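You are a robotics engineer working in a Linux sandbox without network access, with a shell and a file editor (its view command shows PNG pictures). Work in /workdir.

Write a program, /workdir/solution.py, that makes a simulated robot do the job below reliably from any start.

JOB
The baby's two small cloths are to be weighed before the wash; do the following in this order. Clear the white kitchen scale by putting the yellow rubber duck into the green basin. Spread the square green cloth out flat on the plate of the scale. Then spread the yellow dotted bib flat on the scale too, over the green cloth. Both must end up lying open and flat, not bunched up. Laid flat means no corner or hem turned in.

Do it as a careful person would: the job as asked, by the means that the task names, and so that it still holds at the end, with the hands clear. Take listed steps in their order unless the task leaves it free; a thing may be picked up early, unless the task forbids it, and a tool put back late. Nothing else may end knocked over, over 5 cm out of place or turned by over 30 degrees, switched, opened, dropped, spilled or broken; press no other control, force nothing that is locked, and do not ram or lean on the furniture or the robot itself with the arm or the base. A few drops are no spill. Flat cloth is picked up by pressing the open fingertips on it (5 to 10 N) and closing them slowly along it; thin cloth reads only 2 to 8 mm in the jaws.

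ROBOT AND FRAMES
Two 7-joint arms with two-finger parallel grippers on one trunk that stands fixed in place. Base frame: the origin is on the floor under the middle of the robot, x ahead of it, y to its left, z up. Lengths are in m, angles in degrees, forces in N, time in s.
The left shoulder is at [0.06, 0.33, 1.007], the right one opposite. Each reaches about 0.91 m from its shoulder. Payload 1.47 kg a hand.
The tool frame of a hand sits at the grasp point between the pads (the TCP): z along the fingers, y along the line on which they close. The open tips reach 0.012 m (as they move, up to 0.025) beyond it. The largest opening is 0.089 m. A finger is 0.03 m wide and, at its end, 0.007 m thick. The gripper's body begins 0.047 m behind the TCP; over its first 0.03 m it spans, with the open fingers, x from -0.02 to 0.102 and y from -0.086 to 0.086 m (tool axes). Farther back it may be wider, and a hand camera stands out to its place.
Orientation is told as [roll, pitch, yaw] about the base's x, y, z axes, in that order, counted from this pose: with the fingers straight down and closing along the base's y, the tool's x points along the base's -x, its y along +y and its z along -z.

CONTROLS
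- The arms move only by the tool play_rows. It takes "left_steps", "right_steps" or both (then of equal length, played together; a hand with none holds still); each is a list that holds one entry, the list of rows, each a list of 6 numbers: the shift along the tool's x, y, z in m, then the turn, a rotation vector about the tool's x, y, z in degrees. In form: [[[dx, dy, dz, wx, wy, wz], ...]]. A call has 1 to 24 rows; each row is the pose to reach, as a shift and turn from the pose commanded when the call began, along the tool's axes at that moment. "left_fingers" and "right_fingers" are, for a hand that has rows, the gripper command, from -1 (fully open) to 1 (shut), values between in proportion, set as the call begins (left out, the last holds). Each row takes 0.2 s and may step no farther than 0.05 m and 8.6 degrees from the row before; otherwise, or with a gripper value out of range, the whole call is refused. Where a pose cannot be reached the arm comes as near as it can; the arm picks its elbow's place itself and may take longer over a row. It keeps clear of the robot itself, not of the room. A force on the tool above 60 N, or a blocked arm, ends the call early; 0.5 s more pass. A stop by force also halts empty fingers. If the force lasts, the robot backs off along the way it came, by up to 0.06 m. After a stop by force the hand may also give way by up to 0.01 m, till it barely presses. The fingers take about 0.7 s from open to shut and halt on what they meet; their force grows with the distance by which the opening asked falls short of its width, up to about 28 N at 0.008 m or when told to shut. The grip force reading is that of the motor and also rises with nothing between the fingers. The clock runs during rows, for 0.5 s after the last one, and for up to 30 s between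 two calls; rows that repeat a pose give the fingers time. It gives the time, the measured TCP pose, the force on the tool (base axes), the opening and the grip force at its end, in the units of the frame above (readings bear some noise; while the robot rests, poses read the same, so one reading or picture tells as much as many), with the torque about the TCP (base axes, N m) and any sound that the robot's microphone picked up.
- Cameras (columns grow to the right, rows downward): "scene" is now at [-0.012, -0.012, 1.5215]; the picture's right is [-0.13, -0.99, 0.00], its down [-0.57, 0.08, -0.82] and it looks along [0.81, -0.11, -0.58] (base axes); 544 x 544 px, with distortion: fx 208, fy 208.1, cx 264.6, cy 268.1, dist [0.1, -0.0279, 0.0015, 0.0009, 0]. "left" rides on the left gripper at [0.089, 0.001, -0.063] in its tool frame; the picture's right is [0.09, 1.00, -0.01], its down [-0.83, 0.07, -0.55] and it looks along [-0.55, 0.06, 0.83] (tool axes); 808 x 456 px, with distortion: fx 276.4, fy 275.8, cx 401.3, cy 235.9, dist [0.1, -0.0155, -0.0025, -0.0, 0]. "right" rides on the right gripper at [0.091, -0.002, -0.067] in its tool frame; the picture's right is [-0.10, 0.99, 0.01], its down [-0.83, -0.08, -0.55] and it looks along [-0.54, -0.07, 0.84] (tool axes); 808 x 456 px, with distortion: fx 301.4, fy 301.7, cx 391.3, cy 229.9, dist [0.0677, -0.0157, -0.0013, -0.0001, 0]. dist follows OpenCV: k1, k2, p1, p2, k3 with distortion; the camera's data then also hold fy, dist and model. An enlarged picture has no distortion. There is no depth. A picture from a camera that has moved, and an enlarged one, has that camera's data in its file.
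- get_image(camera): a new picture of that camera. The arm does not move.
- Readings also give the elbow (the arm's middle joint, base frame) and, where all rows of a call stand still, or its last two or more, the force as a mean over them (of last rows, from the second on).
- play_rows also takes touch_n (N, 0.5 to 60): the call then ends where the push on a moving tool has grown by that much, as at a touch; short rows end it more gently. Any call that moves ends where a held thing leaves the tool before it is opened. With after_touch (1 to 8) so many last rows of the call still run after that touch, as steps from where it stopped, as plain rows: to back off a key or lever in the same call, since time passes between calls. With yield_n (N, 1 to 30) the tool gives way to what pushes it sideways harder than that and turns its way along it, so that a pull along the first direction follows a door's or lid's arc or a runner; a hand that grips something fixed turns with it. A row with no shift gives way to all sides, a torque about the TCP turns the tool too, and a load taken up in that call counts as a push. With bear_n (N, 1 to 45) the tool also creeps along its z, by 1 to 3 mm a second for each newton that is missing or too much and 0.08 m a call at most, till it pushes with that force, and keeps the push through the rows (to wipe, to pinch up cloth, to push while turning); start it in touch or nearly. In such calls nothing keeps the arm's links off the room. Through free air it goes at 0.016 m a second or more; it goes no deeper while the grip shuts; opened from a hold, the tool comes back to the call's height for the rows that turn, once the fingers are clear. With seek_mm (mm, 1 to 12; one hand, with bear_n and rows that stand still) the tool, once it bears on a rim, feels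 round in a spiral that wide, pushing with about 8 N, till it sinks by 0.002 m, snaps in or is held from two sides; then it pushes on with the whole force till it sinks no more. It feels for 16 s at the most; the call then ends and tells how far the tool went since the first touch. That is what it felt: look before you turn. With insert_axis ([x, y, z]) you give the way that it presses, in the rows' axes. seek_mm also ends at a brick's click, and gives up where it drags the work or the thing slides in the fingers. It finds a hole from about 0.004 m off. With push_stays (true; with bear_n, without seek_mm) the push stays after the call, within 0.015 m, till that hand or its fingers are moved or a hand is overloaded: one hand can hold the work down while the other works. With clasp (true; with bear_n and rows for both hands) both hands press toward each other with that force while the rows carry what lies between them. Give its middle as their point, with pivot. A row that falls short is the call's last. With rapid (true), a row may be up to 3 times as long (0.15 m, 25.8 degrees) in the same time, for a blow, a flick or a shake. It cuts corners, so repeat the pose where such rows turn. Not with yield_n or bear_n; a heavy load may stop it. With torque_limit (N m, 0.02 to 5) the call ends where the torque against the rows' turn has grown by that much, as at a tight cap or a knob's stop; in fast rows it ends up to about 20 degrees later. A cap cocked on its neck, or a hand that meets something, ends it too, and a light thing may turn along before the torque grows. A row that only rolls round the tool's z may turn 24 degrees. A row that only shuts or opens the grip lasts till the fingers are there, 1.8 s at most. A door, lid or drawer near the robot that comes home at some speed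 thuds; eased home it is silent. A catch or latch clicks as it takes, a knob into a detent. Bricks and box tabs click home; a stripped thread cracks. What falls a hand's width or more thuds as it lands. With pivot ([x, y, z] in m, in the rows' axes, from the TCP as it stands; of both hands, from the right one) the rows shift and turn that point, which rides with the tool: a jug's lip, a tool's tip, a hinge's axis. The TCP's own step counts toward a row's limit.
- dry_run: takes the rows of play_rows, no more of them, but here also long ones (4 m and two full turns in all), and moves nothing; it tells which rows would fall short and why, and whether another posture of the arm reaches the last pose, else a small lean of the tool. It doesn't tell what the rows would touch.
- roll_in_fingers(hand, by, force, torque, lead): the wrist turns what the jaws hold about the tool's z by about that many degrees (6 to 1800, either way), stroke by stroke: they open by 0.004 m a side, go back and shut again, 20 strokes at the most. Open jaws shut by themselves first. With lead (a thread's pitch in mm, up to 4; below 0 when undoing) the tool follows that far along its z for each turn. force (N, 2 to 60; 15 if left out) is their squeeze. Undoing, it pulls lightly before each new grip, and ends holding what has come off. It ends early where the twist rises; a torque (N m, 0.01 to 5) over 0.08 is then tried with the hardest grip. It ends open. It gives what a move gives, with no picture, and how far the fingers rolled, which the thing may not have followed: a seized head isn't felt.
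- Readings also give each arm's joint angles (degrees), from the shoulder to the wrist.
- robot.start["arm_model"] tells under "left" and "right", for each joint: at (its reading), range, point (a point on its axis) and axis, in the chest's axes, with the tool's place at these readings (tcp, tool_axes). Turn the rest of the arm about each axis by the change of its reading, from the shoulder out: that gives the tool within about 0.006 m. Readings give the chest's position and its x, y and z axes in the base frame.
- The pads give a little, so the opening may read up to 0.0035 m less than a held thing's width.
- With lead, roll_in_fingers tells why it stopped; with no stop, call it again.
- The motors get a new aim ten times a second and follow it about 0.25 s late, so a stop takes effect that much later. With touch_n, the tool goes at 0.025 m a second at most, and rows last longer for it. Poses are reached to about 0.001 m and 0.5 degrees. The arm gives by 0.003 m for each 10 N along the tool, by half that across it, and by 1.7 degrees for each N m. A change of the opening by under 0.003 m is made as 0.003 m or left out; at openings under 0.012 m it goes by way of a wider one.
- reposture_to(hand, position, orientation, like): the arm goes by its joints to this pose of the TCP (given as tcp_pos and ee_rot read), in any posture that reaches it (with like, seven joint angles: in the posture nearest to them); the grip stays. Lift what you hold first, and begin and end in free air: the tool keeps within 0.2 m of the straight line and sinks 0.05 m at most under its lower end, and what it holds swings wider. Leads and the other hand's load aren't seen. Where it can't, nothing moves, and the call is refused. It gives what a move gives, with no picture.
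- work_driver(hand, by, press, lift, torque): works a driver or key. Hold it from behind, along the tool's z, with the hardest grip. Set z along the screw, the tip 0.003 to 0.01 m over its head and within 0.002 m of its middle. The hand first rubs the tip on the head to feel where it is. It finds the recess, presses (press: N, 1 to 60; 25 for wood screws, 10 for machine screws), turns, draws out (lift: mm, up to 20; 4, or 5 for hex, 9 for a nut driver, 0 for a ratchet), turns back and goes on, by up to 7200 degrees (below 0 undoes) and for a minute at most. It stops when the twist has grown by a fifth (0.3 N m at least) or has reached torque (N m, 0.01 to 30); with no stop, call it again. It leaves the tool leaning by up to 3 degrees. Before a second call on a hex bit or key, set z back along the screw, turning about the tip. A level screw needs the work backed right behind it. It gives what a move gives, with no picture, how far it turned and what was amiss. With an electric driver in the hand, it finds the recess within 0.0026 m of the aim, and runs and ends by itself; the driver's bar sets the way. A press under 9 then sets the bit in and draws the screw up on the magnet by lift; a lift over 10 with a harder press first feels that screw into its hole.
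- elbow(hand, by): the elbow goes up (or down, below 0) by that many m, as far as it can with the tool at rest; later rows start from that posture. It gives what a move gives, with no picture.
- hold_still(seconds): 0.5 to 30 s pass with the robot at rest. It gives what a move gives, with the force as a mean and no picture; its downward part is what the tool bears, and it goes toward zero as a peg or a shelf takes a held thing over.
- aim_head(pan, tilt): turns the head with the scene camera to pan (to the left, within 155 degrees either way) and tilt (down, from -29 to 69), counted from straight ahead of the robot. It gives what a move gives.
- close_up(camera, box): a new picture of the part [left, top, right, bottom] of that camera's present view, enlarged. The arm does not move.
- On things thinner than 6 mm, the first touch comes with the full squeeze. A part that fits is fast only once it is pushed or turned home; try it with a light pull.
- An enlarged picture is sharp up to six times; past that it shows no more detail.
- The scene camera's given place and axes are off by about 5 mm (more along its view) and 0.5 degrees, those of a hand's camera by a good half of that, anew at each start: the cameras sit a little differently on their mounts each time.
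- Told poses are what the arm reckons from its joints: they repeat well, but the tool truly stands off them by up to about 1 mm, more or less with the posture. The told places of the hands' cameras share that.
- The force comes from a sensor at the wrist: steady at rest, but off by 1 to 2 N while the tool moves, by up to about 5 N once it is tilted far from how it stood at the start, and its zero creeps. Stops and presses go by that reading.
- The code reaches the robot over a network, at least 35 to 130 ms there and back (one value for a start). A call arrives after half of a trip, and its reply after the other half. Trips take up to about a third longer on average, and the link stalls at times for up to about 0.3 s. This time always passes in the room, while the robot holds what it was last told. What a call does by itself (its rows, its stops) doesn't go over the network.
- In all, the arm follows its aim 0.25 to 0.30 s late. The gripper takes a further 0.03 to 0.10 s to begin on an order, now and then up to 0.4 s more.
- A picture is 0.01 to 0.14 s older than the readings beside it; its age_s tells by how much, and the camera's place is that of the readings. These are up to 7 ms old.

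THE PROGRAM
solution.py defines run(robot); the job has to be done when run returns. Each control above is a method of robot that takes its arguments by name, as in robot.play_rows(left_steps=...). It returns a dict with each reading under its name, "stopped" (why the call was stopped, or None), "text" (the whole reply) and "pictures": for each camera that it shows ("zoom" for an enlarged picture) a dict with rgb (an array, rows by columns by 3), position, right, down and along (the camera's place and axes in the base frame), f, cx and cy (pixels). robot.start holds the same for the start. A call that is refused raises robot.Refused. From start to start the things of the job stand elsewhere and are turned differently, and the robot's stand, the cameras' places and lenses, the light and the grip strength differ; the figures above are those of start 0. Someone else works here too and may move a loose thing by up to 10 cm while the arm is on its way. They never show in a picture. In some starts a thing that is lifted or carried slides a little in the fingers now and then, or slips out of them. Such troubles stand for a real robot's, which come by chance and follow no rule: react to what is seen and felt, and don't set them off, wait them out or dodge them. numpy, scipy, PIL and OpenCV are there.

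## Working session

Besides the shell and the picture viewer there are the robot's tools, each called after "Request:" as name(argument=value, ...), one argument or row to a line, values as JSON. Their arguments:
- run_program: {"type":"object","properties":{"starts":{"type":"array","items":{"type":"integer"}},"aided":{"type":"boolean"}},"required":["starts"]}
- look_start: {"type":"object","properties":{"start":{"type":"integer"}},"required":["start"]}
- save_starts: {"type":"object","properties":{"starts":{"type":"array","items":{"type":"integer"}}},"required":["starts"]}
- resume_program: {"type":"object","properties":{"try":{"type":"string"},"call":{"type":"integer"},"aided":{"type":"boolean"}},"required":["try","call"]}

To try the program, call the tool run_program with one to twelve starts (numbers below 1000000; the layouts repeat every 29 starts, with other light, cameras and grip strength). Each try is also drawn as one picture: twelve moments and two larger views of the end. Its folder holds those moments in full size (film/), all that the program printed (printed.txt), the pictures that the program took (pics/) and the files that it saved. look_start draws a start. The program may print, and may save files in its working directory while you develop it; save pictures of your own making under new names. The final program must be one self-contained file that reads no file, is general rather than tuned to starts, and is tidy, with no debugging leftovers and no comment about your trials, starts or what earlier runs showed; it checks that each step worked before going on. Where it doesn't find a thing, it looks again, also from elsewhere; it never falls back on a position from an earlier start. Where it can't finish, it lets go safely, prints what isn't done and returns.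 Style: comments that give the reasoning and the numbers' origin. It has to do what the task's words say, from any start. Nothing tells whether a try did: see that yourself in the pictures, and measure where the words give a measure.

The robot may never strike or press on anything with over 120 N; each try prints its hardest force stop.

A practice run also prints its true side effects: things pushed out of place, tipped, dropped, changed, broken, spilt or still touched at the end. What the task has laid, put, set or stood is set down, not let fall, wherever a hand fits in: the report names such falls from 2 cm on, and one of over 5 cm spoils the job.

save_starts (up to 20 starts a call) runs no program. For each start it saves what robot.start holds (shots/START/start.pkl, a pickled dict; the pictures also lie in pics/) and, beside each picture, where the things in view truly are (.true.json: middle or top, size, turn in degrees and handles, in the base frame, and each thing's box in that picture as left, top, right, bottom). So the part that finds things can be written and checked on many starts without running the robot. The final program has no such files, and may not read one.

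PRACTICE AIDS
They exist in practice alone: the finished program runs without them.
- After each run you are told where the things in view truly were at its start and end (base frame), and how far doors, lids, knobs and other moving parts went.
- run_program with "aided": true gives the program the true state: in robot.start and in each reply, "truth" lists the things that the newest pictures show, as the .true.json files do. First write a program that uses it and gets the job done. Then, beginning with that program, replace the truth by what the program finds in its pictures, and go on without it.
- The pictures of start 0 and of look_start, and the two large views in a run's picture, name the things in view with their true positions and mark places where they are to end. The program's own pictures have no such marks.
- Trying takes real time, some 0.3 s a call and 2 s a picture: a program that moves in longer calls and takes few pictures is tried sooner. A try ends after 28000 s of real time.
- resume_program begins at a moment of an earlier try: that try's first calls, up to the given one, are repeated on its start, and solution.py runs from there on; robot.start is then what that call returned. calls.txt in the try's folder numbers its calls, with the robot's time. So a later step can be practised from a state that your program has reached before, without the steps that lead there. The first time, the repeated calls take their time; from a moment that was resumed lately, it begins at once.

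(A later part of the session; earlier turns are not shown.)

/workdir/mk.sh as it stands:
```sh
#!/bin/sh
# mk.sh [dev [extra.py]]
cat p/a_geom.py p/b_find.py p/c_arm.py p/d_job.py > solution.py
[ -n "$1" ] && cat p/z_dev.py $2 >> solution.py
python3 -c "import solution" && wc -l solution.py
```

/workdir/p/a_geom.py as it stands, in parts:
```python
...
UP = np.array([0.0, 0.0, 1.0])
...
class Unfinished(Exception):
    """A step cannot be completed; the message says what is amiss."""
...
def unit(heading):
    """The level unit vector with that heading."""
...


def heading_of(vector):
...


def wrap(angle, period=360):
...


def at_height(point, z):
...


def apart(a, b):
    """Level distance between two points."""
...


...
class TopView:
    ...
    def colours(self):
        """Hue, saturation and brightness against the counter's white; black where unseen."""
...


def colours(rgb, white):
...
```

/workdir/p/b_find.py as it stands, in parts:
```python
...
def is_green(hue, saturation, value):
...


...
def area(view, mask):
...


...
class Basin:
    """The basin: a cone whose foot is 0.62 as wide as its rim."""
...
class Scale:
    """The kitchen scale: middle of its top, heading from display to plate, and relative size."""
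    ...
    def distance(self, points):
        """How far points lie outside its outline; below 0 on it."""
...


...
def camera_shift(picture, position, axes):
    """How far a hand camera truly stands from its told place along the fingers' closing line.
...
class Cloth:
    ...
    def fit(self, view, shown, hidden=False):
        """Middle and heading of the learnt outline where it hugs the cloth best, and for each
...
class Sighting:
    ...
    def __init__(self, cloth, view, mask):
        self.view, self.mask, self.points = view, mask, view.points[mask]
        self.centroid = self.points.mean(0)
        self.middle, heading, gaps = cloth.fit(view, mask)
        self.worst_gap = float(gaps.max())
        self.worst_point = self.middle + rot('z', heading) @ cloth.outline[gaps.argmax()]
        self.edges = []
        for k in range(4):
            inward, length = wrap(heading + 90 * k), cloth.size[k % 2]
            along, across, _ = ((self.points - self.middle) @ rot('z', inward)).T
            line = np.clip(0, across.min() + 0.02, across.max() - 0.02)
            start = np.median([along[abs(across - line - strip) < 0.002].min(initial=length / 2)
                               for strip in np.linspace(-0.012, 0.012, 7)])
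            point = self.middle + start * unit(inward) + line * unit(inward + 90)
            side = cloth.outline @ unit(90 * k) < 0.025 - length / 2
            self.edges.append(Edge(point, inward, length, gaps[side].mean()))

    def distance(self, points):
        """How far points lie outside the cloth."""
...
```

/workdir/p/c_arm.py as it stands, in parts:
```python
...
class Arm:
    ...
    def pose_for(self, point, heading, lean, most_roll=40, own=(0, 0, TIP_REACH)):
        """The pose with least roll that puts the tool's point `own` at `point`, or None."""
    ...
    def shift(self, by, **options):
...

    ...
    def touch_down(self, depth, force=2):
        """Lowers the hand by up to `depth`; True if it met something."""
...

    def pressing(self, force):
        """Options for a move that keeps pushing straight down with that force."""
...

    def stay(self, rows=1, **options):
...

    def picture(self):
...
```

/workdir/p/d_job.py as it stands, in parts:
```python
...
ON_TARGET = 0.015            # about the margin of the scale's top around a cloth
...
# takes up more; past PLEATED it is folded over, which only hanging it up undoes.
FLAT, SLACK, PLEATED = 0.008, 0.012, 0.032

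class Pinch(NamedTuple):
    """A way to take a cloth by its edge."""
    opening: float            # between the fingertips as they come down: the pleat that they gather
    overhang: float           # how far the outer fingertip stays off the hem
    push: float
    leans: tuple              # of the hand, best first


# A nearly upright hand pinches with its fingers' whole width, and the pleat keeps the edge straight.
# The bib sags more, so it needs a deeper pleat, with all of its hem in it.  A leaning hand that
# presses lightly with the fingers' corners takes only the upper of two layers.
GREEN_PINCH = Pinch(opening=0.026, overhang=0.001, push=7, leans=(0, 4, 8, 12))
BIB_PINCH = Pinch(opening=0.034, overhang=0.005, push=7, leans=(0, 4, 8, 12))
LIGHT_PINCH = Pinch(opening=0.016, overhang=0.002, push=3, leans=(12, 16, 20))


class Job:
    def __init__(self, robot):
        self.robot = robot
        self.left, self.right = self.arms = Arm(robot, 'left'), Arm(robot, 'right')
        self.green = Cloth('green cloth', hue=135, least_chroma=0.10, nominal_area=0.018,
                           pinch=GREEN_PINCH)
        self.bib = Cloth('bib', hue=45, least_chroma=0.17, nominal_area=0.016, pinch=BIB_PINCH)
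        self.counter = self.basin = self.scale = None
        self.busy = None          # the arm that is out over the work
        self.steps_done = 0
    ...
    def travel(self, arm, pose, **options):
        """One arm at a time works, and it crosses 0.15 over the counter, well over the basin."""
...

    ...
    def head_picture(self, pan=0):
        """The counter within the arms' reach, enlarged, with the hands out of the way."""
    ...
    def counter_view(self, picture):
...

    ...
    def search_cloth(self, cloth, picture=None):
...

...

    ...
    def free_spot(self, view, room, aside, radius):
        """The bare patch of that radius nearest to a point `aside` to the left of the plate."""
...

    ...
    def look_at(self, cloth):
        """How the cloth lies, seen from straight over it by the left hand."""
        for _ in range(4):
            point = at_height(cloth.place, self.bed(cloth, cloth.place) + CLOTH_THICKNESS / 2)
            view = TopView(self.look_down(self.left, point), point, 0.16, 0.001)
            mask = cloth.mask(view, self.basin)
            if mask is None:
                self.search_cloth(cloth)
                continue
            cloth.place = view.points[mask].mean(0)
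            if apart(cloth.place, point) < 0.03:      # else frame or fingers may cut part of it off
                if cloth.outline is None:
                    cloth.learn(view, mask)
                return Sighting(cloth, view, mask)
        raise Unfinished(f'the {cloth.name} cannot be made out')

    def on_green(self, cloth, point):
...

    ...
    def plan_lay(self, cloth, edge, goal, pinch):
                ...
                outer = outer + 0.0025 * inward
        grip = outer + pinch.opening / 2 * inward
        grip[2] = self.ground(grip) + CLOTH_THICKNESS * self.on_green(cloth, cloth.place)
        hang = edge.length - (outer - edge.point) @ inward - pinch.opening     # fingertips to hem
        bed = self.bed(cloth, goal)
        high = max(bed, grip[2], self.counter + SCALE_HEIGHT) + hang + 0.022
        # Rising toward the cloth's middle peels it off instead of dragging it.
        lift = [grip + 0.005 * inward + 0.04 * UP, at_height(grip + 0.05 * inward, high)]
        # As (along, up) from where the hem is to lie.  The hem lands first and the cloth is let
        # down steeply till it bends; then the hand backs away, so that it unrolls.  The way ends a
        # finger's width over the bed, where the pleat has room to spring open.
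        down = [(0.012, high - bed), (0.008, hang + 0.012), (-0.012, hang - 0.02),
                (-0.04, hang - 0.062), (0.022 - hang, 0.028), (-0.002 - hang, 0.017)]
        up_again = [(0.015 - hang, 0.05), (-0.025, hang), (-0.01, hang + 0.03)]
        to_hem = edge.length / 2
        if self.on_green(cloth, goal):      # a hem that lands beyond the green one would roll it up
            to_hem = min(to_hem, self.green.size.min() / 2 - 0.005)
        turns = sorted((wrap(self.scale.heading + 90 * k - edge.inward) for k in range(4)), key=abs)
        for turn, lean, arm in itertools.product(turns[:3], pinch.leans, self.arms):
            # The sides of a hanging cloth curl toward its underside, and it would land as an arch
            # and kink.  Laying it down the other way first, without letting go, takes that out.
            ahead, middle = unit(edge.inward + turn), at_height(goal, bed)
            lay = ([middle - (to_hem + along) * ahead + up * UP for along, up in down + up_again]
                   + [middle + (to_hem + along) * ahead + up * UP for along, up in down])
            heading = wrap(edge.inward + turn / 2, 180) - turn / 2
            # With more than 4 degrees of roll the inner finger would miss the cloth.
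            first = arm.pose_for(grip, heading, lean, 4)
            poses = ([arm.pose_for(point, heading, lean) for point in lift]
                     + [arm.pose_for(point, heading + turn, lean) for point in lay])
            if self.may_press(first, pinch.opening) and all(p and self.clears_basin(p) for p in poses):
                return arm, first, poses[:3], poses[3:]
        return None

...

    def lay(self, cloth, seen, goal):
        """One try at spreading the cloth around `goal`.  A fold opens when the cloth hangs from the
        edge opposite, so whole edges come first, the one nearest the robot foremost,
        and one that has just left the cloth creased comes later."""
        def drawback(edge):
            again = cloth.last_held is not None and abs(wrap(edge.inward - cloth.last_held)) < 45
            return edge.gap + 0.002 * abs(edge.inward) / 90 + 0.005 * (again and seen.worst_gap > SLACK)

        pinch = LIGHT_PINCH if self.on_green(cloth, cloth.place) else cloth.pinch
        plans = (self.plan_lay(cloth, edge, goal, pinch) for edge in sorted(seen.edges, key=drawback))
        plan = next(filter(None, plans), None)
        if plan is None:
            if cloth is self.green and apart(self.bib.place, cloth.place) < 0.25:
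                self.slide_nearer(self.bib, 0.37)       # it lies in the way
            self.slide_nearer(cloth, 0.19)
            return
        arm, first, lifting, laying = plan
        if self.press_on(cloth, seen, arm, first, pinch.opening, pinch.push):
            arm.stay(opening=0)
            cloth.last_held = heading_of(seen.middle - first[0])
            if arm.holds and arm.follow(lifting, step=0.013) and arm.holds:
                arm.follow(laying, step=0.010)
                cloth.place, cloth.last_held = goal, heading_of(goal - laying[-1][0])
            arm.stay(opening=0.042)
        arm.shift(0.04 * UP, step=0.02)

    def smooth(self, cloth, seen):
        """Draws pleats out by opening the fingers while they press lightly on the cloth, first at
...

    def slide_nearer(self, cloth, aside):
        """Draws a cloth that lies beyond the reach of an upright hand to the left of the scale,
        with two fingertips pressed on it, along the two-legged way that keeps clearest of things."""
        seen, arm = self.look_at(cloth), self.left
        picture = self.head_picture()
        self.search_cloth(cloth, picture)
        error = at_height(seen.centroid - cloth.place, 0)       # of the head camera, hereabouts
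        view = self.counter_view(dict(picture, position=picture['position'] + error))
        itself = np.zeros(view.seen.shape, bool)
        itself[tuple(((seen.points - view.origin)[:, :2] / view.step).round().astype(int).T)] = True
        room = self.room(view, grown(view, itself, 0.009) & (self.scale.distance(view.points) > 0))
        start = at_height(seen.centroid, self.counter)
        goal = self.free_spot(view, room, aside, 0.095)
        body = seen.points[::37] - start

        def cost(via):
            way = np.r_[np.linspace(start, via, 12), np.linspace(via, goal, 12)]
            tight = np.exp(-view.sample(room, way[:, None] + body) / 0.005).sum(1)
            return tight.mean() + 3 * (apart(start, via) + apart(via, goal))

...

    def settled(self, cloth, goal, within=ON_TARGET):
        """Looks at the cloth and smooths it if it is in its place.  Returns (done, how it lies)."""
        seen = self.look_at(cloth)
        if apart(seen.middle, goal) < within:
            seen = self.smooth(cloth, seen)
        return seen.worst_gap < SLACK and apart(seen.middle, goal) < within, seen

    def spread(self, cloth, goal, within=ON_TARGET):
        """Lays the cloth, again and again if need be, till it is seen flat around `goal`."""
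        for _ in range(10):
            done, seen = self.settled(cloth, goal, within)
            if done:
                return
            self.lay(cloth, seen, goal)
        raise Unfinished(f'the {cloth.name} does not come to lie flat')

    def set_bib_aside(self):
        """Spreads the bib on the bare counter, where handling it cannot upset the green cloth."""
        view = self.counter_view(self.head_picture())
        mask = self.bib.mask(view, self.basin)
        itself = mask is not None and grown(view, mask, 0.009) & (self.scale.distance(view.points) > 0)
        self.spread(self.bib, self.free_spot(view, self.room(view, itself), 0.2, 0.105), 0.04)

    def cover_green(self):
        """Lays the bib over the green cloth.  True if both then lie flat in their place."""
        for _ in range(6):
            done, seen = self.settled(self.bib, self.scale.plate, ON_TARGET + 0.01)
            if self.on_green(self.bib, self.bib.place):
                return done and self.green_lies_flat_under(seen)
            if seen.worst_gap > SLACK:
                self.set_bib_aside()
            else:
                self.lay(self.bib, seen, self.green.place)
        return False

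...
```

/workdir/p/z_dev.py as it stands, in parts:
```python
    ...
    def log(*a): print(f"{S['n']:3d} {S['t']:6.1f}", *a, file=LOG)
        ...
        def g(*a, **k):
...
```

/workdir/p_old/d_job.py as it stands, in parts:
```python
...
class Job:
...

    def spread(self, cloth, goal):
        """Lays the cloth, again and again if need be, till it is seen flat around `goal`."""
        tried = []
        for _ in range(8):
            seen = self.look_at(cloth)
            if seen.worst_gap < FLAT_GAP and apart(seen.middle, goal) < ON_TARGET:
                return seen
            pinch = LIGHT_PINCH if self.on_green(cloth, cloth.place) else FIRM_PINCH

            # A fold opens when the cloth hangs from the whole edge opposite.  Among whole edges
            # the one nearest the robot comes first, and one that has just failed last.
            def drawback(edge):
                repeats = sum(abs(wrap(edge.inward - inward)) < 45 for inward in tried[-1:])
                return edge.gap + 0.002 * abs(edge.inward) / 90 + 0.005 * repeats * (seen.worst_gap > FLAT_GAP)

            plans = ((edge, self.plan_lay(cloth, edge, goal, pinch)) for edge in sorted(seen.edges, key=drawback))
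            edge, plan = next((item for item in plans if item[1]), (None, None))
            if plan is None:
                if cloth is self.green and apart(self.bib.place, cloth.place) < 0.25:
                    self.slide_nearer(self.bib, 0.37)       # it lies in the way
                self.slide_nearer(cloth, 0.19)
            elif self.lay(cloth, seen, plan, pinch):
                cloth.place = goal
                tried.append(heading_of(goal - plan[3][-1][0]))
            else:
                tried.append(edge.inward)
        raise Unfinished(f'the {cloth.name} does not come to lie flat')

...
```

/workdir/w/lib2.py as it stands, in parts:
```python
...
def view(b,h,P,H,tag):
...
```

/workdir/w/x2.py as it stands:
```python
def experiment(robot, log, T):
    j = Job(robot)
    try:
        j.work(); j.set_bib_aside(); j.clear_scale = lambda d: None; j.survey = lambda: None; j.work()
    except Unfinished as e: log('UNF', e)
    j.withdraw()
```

View /workdir/w/o.png

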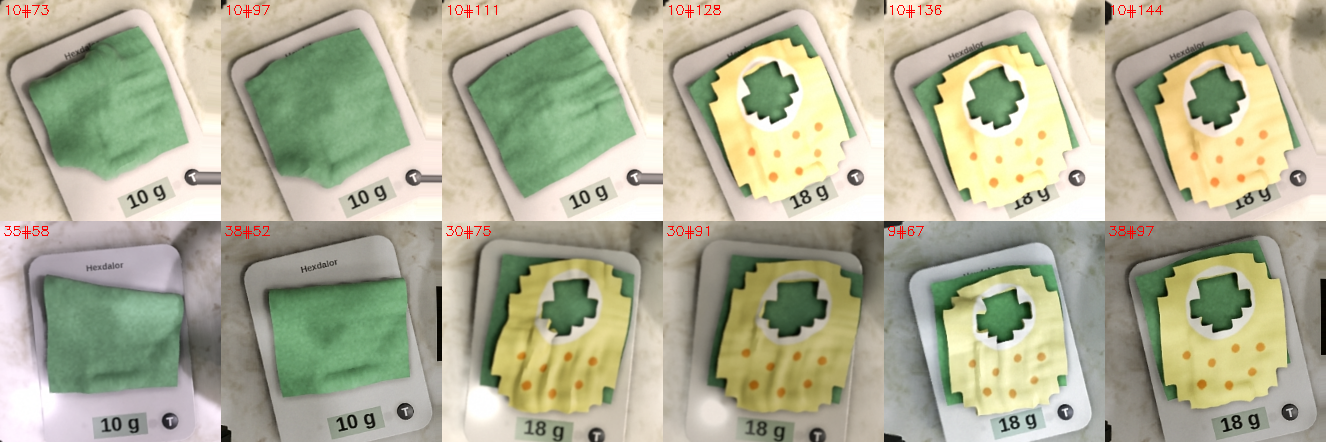

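```bash
cd /workdir && python3 - <<'E'
d=open('p/d_job.py').read()
i=d.index("        # As (along, up) from where"); j=d.index("            heading = wrap(edge.inward + turn / 2")
d=d[:i]+'''        to_hem = edge.length / 2
        if self.on_green(cloth, goal):      # a hem that lands beyond the green one would roll it up
            to_hem = min(to_hem, self.green.size.min() / 2 - 0.003)
        way = laying_way(hang, to_hem, high - bed, both_ways=cloth is self.bib)
        turns = sorted((wrap(self.scale.heading + 90 * k - edge.inward) for k in range(4)), key=abs)
        for turn, lean, arm in itertools.product(turns[:3], pinch.leans, self.arms):
            ahead = unit(edge.inward + turn)
            lay = [at_height(goal, bed + up) + along * ahead for along, up in way]
'''+d[j:]
d=d.replace('''class Job:
''','''def laying_way(hang, to_hem, height, both_ways):
    """The fingertips' way as (ahead, up) from where the middle of the cloth is to lie.

    The hem, `hang` under the fingers, lands `to_hem` ahead; then the hand backs away and down, so
    that the cloth unrolls.  It ends a finger's width up, where the pleat has room to spring open.
    The sides of a hanging bib curl toward its underside, so it would land as an arch and kink.
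    `both_ways` takes that out: it is first bent the other way, and let down more steeply."""
    bend = ([(-0.014, hang - 0.02), (-0.04, hang - 0.062), (0.022 - hang, 0.028)] if both_ways
            else [(-0.025, hang - 0.015), (0.015 - hang, 0.04)])
    down = [(0.012, height), (0.008, hang + 0.012), *bend, (-0.002 - hang, 0.017)]
    up_again = [(0.015 - hang, 0.05), (-0.025, hang), (-0.01, hang + 0.03)]
    back = [(-to_hem - ahead, up) for ahead, up in down + up_again] if both_ways else []
    return back + [(to_hem + ahead, up) for ahead, up in down]


class Job:
''')
d=d.replace('''                cloth.place, cloth.last_held = goal, heading_of(goal - laying[-1][0])
            arm.stay(opening=0.042)
''','''                cloth.place, cloth.last_held = goal, heading_of(goal - laying[-1][0])
            else:
                arm.shift(0.015 * UP)       # opening where they press, the fingers would drag it
            arm.stay(opening=0.042)
''')
d=d.replace("FLAT, SLACK, PLEATED = 0.008,","FLAT, SLACK, PLEATED = 0.0065,")
open('p/d_job.py','w').write(d)
b=open('p/b_find.py').read()
b=b.replace('''        self.middle, heading, gaps = cloth.fit(view, mask)
''','''        # Strong light burns out the red and green of a pale cloth, and with them its colour.
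        burnt = (view.rgb[..., :2] > 248).all(-1) & (view.rgb[..., 2] < 240)
        self.middle, heading, gaps = cloth.fit(view, mask, hidden=burnt & (burnt & mask).any())
''')
open('p/b_find.py','w').write(b)
E
cat > w/x9.py <<'E'
def experiment(robot, log, T):
    import os
    rng = np.random.default_rng(int.from_bytes(os.urandom(4), 'little')); ch = lambda *a: a[rng.integers(len(a))]
    j = Job(robot); arm = j.left; robot.get_image(camera='scene'); arm.picture()
    pan = np.array(T['kitchen scale pan']['top']); h = T['kitchen scale pan']['yaw'] + 90
    j.counter = pan[2] - 0.015; j.scale = Scale(pan - 0.017 * unit(h), h, 1); j.basin = Basin(at_height(T['drip basin']['centre'], j.counter), 0.118)
    j.green.place = j.bib.place = pan; arm.stay(opening=0.026); arm.camera_shift = camera_shift(arm.picture(), arm.position, arm.axes)
    V = list(itertools.product((-0.005, 0.003), (0.014, 0.024), (2, 5), (0, 14, 28)))
    for n in rng.permutation(len(V)):
        over, w, F, lean = V[n]; seen = j.look_at(j.bib); e = min(seen.edges, key=lambda e: abs(e.inward))
        g0 = np.array(T['wiping cloth']['own_corners']); b0 = np.mean(T['baby bib']['own_corners'], 0); ov = (g0[:2].mean(0) - e.point) @ unit(e.inward)
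        pose = arm.pose_for(at_height(e.point + (w / 2 - over) * unit(e.inward), pan[2] + 0.007), e.inward, lean, 4)
        j.travel(arm, (pose[0] + 0.025 * UP, pose[1]), opening=w); arm.touch_down(0.04, 1.5); arm.stay(3, **arm.pressing(F)); arm.stay(opening=0)
        arm.shift(0.035 * UP, step=0.012); arm.picture(); b, g = T['baby bib'], T['wiping cloth']
        log('REC', f"o{over*1e3:+.0f} w{w*1e3:.0f} F{F} l{lean:02d}", '-bgB'[(b['top_z'] - pan[2] > 0.033) + 2 * (g['top_z'] - pan[2] > 0.025)] + f"{arm.opening*1e3:.0f}({ov*1e3:.0f})")
        arm.shift(-0.02 * UP - 0.003 * unit(e.inward), step=0.01); arm.stay(opening=0.042); arm.shift(0.04 * UP)
E
./mk.sh dev w/x9.py
```

```text
1120 solution.py
```

Request:
resume_program(
  try="013_start0",
  call=87,
  aided=true,
)

```text
start 0: the program ran to its end; ended at 487 s after 219 calls; force stops 0; side effects: bib on the floor; picture: runs/026_start0/film.png
truly, at the start (base frame, m): rubber duck middle [0.662, 0.027, 0.828], turned -77.0 degrees; drip basin middle [0.655, -0.223, 0.823], turned 75.0 degrees; wiping cloth middle [0.848, 0.011, 0.778], its own corners [[0.786, 0.085, 0.778], [0.777, -0.047, 0.778], [0.907, -0.061, 0.78], [0.917, 0.071, 0.778]], 100% lying open; kitchen scale pan top [0.662, 0.027, 0.792], turned -77.0 degrees; baby bib middle [0.85, 0.174, 0.778], its own corners [[0.787, 0.225, 0.778], [0.793, 0.123, 0.778], [0.917, 0.125, 0.778], [0.911, 0.227, 0.778]], 100% lying open; kitchen scale tare button middle [0.576, -0.046, 0.793], slid to -0.0 (shut 0.0, open 0.002)
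truly, at the end (base frame, m): rubber duck middle [0.654, -0.215, 0.815], turned -77.0 degrees; drip basin middle [0.655, -0.223, 0.823], turned 75.0 degrees; wiping cloth middle [0.627, 0.012, 0.795], its own corners [[0.554, 0.075, 0.795], [0.565, -0.056, 0.797], [0.696, -0.049, 0.797], [0.685, 0.082, 0.795]], 100% lying open; kitchen scale pan top [0.666, 0.028, 0.792], turned -77.0 degrees; baby bib middle [0.492, -0.007, 0.005], its own corners [[0.571, -0.013, 0.005], [0.497, -0.084, 0.006], [0.413, 0.005, 0.012], [0.487, 0.074, 0.004]], 100% lying open
truly, parts that move: kitchen scale tare button slides from 0 (shut) to 2 (open) mm: -0 at the start, -0 to -0 on the way, -0 at the end; roller heater switch turns from 0 (shut) to 18 (open) degrees: -0 at the start, -0 to -0 on the way, -0 at the end; baby clothes washer timer turns from 0 (shut) to 270 (open) degrees: 0 at the start, 0 to 0 on the way, 0 at the end; baby clothes washer lid turns from 0 (shut) to 100 (open) degrees: -0 at the start, -0 to -0 on the way, -0 at the end; top right drawer unit drawer slides from 0 (shut) to 474 (open) mm: 0 at the start, 0 to 0 on the way, 0 at the end; second right drawer unit drawer slides from 0 (shut) to 474 (open) mm: 0 at the start, 0 to 0 on the way, 0 at the end; ultrasonic cleaner start button slides from 0 (shut) to 4 (open) mm: -0 at the start, -0 to -0 on the way, -0 at the end; ultrasonic cleaner lid turns from 0 (shut) to 100 (open) degrees: -0 at the start, -0 to -0 on the way, -0 at the end
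CRASH
```

Request:
resume_program(
  try="025_start9",
  call=67,
  aided=true,
)

```text
start 9: the program ran to its end; ended at 358 s after 149 calls; force stops 0; side effects: bib on the floor; counter cloth on the floor; picture: runs/027_start9/film.png
truly, at the start (base frame, m): rubber duck middle [0.599, -0.046, 0.803], turned -77.0 degrees; drip basin middle [0.597, -0.302, 0.798], turned -106.0 degrees; wiping cloth middle [0.792, -0.048, 0.754], its own corners [[0.732, 0.024, 0.754], [0.723, -0.105, 0.755], [0.85, -0.118, 0.756], [0.859, 0.01, 0.754]], 100% lying open; kitchen scale pan top [0.599, -0.046, 0.768], turned -77.0 degrees; baby bib middle [0.794, 0.111, 0.754], its own corners [[0.732, 0.16, 0.754], [0.738, 0.061, 0.754], [0.859, 0.063, 0.754], [0.853, 0.162, 0.754]], 100% lying open; kitchen scale tare button middle [0.517, -0.118, 0.769], slid to -0.0 (shut 0.0, open 0.002); kitchen scale middle [0.583, -0.05, 0.76], turned -77.0 degrees
truly, at the end (base frame, m): rubber duck middle [0.596, -0.295, 0.79], turned -77.0 degrees; drip basin middle [0.597, -0.302, 0.798], turned -106.0 degrees; wiping cloth middle [0.455, -0.09, 0.011], its own corners [[0.472, -0.032, 0.031], [0.486, -0.152, 0.02], [0.476, -0.152, 0.021], [0.455, -0.029, 0.013]], 45% lying open; kitchen scale pan top [0.599, -0.046, 0.768], turned -77.0 degrees; baby bib middle [0.486, -0.077, 0.005], its own corners [[0.49, -0.053, 0.0], [0.513, -0.133, 0.001], [0.486, -0.107, 0.008], [0.476, -0.012, 0.011]], 52% lying open; kitchen scale tare button middle [0.517, -0.118, 0.769], slid to -0.0 (shut 0.0, open 0.002); baby clothes washer timer middle [0.774, -0.344, 0.789], turned to 0.0 degrees (shut 0.0, open 270.0)
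truly, parts that move: kitchen scale tare button slides from 0 (shut) to 2 (open) mm: -0 at the start, -0 to -0 on the way, -0 at the end; baby clothes washer timer turns from 0 (shut) to 270 (open) degrees: 0 at the start, 0 to 0 on the way, 0 at the end; roller heater switch turns from 0 (shut) to 18 (open) degrees: -0 at the start, -0 to -0 on the way, -0 at the end; baby clothes washer lid turns from 0 (shut) to 100 (open) degrees: -0 at the start, -0 to -0 on the way, -0 at the end; top right drawer unit drawer slides from 0 (shut) to 462 (open) mm: 0 at the start, 0 to 0 on the way, 0 at the end; second right drawer unit drawer slides from 0 (shut) to 462 (open) mm: 0 at the start, 0 to 0 on the way, 0 at the end; third right drawer unit drawer slides from 0 (shut) to 462 (open) mm: 0 at the start, 0 to 0 on the way, 0 at the end; ultrasonic cleaner start button slides from 0 (shut) to 4 (open) mm: -0 at the start, -0 to -0 on the way, -0 at the end
CRASH
```

Request:
resume_program(
  try="013_start16",
  call=68,
  aided=true,
)

```text
start 16: the program ran to its end; ended at 480 s after 250 calls; force stops 0; side effects: bib on the floor; small washer is still touched; picture: runs/028_start16/film.png
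truly, at the start (base frame, m): rubber duck middle [0.527, -0.023, 0.797], turned -92.0 degrees; drip basin middle [0.55, -0.242, 0.792], turned -103.0 degrees; wiping cloth middle [0.695, -0.025, 0.749], its own corners [[0.632, 0.044, 0.749], [0.628, -0.083, 0.749], [0.754, -0.091, 0.751], [0.759, 0.036, 0.749]], 100% lying open; kitchen scale pan top [0.527, -0.023, 0.763], turned -92.0 degrees; baby bib middle [0.691, 0.133, 0.749], its own corners [[0.628, 0.18, 0.749], [0.638, 0.082, 0.749], [0.757, 0.088, 0.749], [0.747, 0.185, 0.749]], 100% lying open; kitchen scale tare button middle [0.429, -0.071, 0.764], slid to -0.0 (shut 0.0, open 0.002); kitchen scale middle [0.51, -0.023, 0.754], turned -92.0 degrees
truly, at the end (base frame, m): rubber duck middle [0.547, -0.237, 0.784], turned -94.0 degrees; drip basin middle [0.55, -0.242, 0.792], turned -103.0 degrees; wiping cloth middle [0.482, -0.018, 0.766], its own corners [[0.421, 0.052, 0.765], [0.414, -0.075, 0.768], [0.539, -0.086, 0.767], [0.547, 0.041, 0.765]], 100% lying open; kitchen scale pan top [0.527, -0.024, 0.763], turned -92.0 degrees; baby bib middle [0.339, 0.016, 0.004], its own corners [[0.401, 0.065, 0.003], [0.393, -0.034, 0.004], [0.277, -0.032, 0.004], [0.282, 0.066, 0.004]], 100% lying open; baby clothes washer timer middle [0.684, -0.349, 0.783], turned to 0.0 degrees (shut 0.0, open 270.0); baby clothes washer middle [0.829, -0.328, 0.865], turned -82.0 degrees; baby clothes washer lid middle [0.826, -0.328, 0.986], turned to -0.0 degrees (shut 0.0, open 100.0); kitchen scale middle [0.511, -0.023, 0.754], turned -92.0 degrees; baby clothes washer cord middle [1.031, -0.16, 0.793]; top right drawer unit drawer middle [0.614, -0.27, 0.536], slid to 0.0 (shut 0.0, open 0.457); baby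 clothes washer plug middle [1.092, -0.125, 0.951], turned -88.0 degrees; heated roller middle [0.829, 0.173, 0.824], turned -88.0 degrees; roller heater switch middle [0.789, 0.176, 0.775], turned to -0.0 degrees (shut 0.0, open 18.0); second right drawer unit drawer middle [0.614, -0.27, 0.446], slid to 0.0 (shut 0.0, open 0.457)
truly, parts that move: kitchen scale tare button slides from 0 (shut) to 2 (open) mm: -0 at the start, -0 to -0 on the way, -0 at the end; ultrasonic cleaner start button slides from 0 (shut) to 4 (open) mm: -0 at the start, -0 to -0 on the way, -0 at the end; baby clothes washer timer turns from 0 (shut) to 270 (open) degrees: 0 at the start, 0 to 0 on the way, 0 at the end; baby clothes washer lid turns from 0 (shut) to 100 (open) degrees: -0 at the start, -0 to -0 on the way, -0 at the end; roller heater switch turns from 0 (shut) to 18 (open) degrees: -0 at the start, -0 to -0 on the way, -0 at the end; top right drawer unit drawer slides from 0 (shut) to 457 (open) mm: 0 at the start, 0 to 0 on the way, 0 at the end; second right drawer unit drawer slides from 0 (shut) to 457 (open) mm: 0 at the start, 0 to 0 on the way, 0 at the end; right counter cupboard door turns from 0 (shut) to 108 (open) degrees: 0 at the start, 0 to 0 on the way, 0 at the end
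CRASH
```

```bash
cd /workdir && grep -h "Error" runs/02[678]_*/log.txt; grep -h REC runs/02[678]_*/log.txt | awk '{k=$4" "$5" "$6" "$7; D[k]=D[k]" "$8} END{for(k in D) print k":"D[k]}' | sort
```

```text
o+3 w14 F2 l00: -0(52) -0(31)
o+3 w14 F2 l14: -0(28)
o+3 w14 F2 l28: b2(25) -0(12)
o+3 w14 F5 l00: -2(47) -0(34)
o+3 w14 F5 l14: -0(52) b3(24) -2(47)
o+3 w14 F5 l28: -2(51) -0(20) -3(46)
o+3 w24 F2 l00: b3(17) b3(14)
o+3 w24 F2 l14: -3(46)
o+3 w24 F2 l28: -0(60) b3(11)
o+3 w24 F5 l00: -3(54) b4(9) -0(51)
o+3 w24 F5 l14: b3(31) b5(29)
o+3 w24 F5 l28: -0(53)
o-5 w14 F2 l00: B3(6) b1(18)
o-5 w14 F2 l14: -0(52) -0(45)
o-5 w14 F2 l28: b3(40) -2(50)
o-5 w14 F5 l00: b2(17) -0(37)
o-5 w14 F5 l14: B4(15) -4(50)
o-5 w14 F5 l28: -2(50) -4(45)
o-5 w24 F2 l00: -0(59) -0(51)
o-5 w24 F2 l14: -0(51) -0(38)
o-5 w24 F2 l28: -0(48) b1(34)
o-5 w24 F5 l00: b4(43) -0(49)
o-5 w24 F5 l14: -0(45) B6(18) -0(32)
o-5 w24 F5 l28: B6(8) b3(23) b4(22)
```

```bash
cd /workdir && python3 - <<'E'
d=open('p/d_job.py').read()
d=d.replace("""with all of its hem in it.  A leaning hand that
# presses lightly with the fingers' corners takes only the upper of two layers.
""","""with all of its hem in it.  A light and shallow
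# pinch takes only the upper of two layers, if it is made where that one juts out.
""")
d=d.replace("LIGHT_PINCH = Pinch(opening=0.016, overhang=0.002, push=3, leans=(12, 16, 20))","LIGHT_PINCH = Pinch(opening=0.024, overhang=0.004, push=3.5)")
d=d.replace(", leans=(0, 4, 8, 12))",")").replace("    leans: tuple              # of the hand, best first\n","").replace("pinch.leans","(0, 4, 8, 12)")
d=d.replace('''            if apart(cloth.place, point) < 0.03:      # else frame or fingers may cut part of it off
''','''            if cloth is self.bib and not self.on_green(cloth, cloth.place):
                if area(view, mask & is_green(*view.colours())) > 0.0008:       # half of its neck
                    self.green.place = cloth.place      # the green cloth has come along under it
            if apart(cloth.place, point) < 0.03:      # else frame or fingers may cut part of it off
''')
i=d.index("    def lay(self"); j=d.index("        plans = (self.plan_lay")
d=d[:i]+'''    def best_edges(self, cloth, seen):
        """A fold opens when the cloth hangs from the edge opposite, so whole edges come first, the
        one nearest the robot foremost, and one that has just left the cloth creased comes later.
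        Of a bib on the green cloth, the edge that juts out the most comes first."""
        def drawback(edge):
            if self.on_green(cloth, cloth.place):
                return (edge.point - self.green.place) @ unit(edge.inward)
            failed = (seen.worst_gap > SLACK and cloth.last_held is not None
                      and abs(wrap(edge.inward - cloth.last_held)) < 45)
            return edge.gap + 0.002 * abs(edge.inward) / 90 + 0.005 * failed

        return sorted(seen.edges, key=drawback)

    def lay(self, cloth, seen, goal):
        """One try at spreading the cloth around `goal`, or at getting it within reach for that."""
        pinch = LIGHT_PINCH if self.on_green(cloth, cloth.place) else cloth.pinch
'''+d[j:]
d=d.replace("for edge in sorted(seen.edges, key=drawback))","for edge in self.best_edges(cloth, seen))")
i=d.index("    def set_bib_aside("); j=d.index("    def cover_green(")
d=d[:i]+'''    def set_bib_aside(self):
        """Spreads the bib on the bare counter, where handling it cannot upset the green cloth."""
        for _ in range(10):
            seen = self.look_at(self.bib)
            if not self.on_green(self.bib, seen.middle) and self.scale.distance(seen.middle) > 0.05:
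                seen = self.smooth(self.bib, seen)
                if seen.worst_gap < SLACK:
                    return
            self.lay(self.bib, seen, self.free_spot(*self.room_for(self.bib, seen), 0.2, 0.105))
        raise Unfinished('the bib cannot be spread out beside the scale')

'''+d[j:]
i=d.index("    def slide_nearer("); j=d.index("        start = at_height(seen.centroid, self.counter)")
d=d[:i]+'''    def room_for(self, cloth, seen):
        """A view of the counter, and the room in it for a cloth that has just been seen."""
        picture = self.head_picture()
        self.search_cloth(cloth, picture)
        error = at_height(seen.centroid - cloth.place, 0)       # of the head camera, hereabouts
        cloth.place = seen.centroid
        view = self.counter_view(dict(picture, position=picture['position'] + error.clip(-0.02, 0.02)))
        itself = (seen.distance(view.points) < 0.009) & (self.scale.distance(view.points) > 0)
        return view, self.room(view, itself & (not self.on_green(cloth, cloth.place)))

    def slide_nearer(self, cloth, aside):
        """Draws a cloth that lies beyond the reach of an upright hand to the left of the scale,
        with two fingertips pressed on it, along the two-legged way that keeps clearest of things."""
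        seen, arm = self.look_at(cloth), self.left
        view, room = self.room_for(cloth, seen)
'''+d[j:]
d=d.replace("def spread(self, cloth, goal, within=ON_TARGET):","def spread(self, cloth, goal):").replace("done, seen = self.settled(cloth, goal, within)","done, seen = self.settled(cloth, goal, ON_TARGET)").replace("def settled(self, cloth, goal, within=ON_TARGET)","def settled(self, cloth, goal, within)")
open('p/d_job.py','w').write(d)
E
./mk.sh dev w/x2.py
```

```text
1127 solution.py
```

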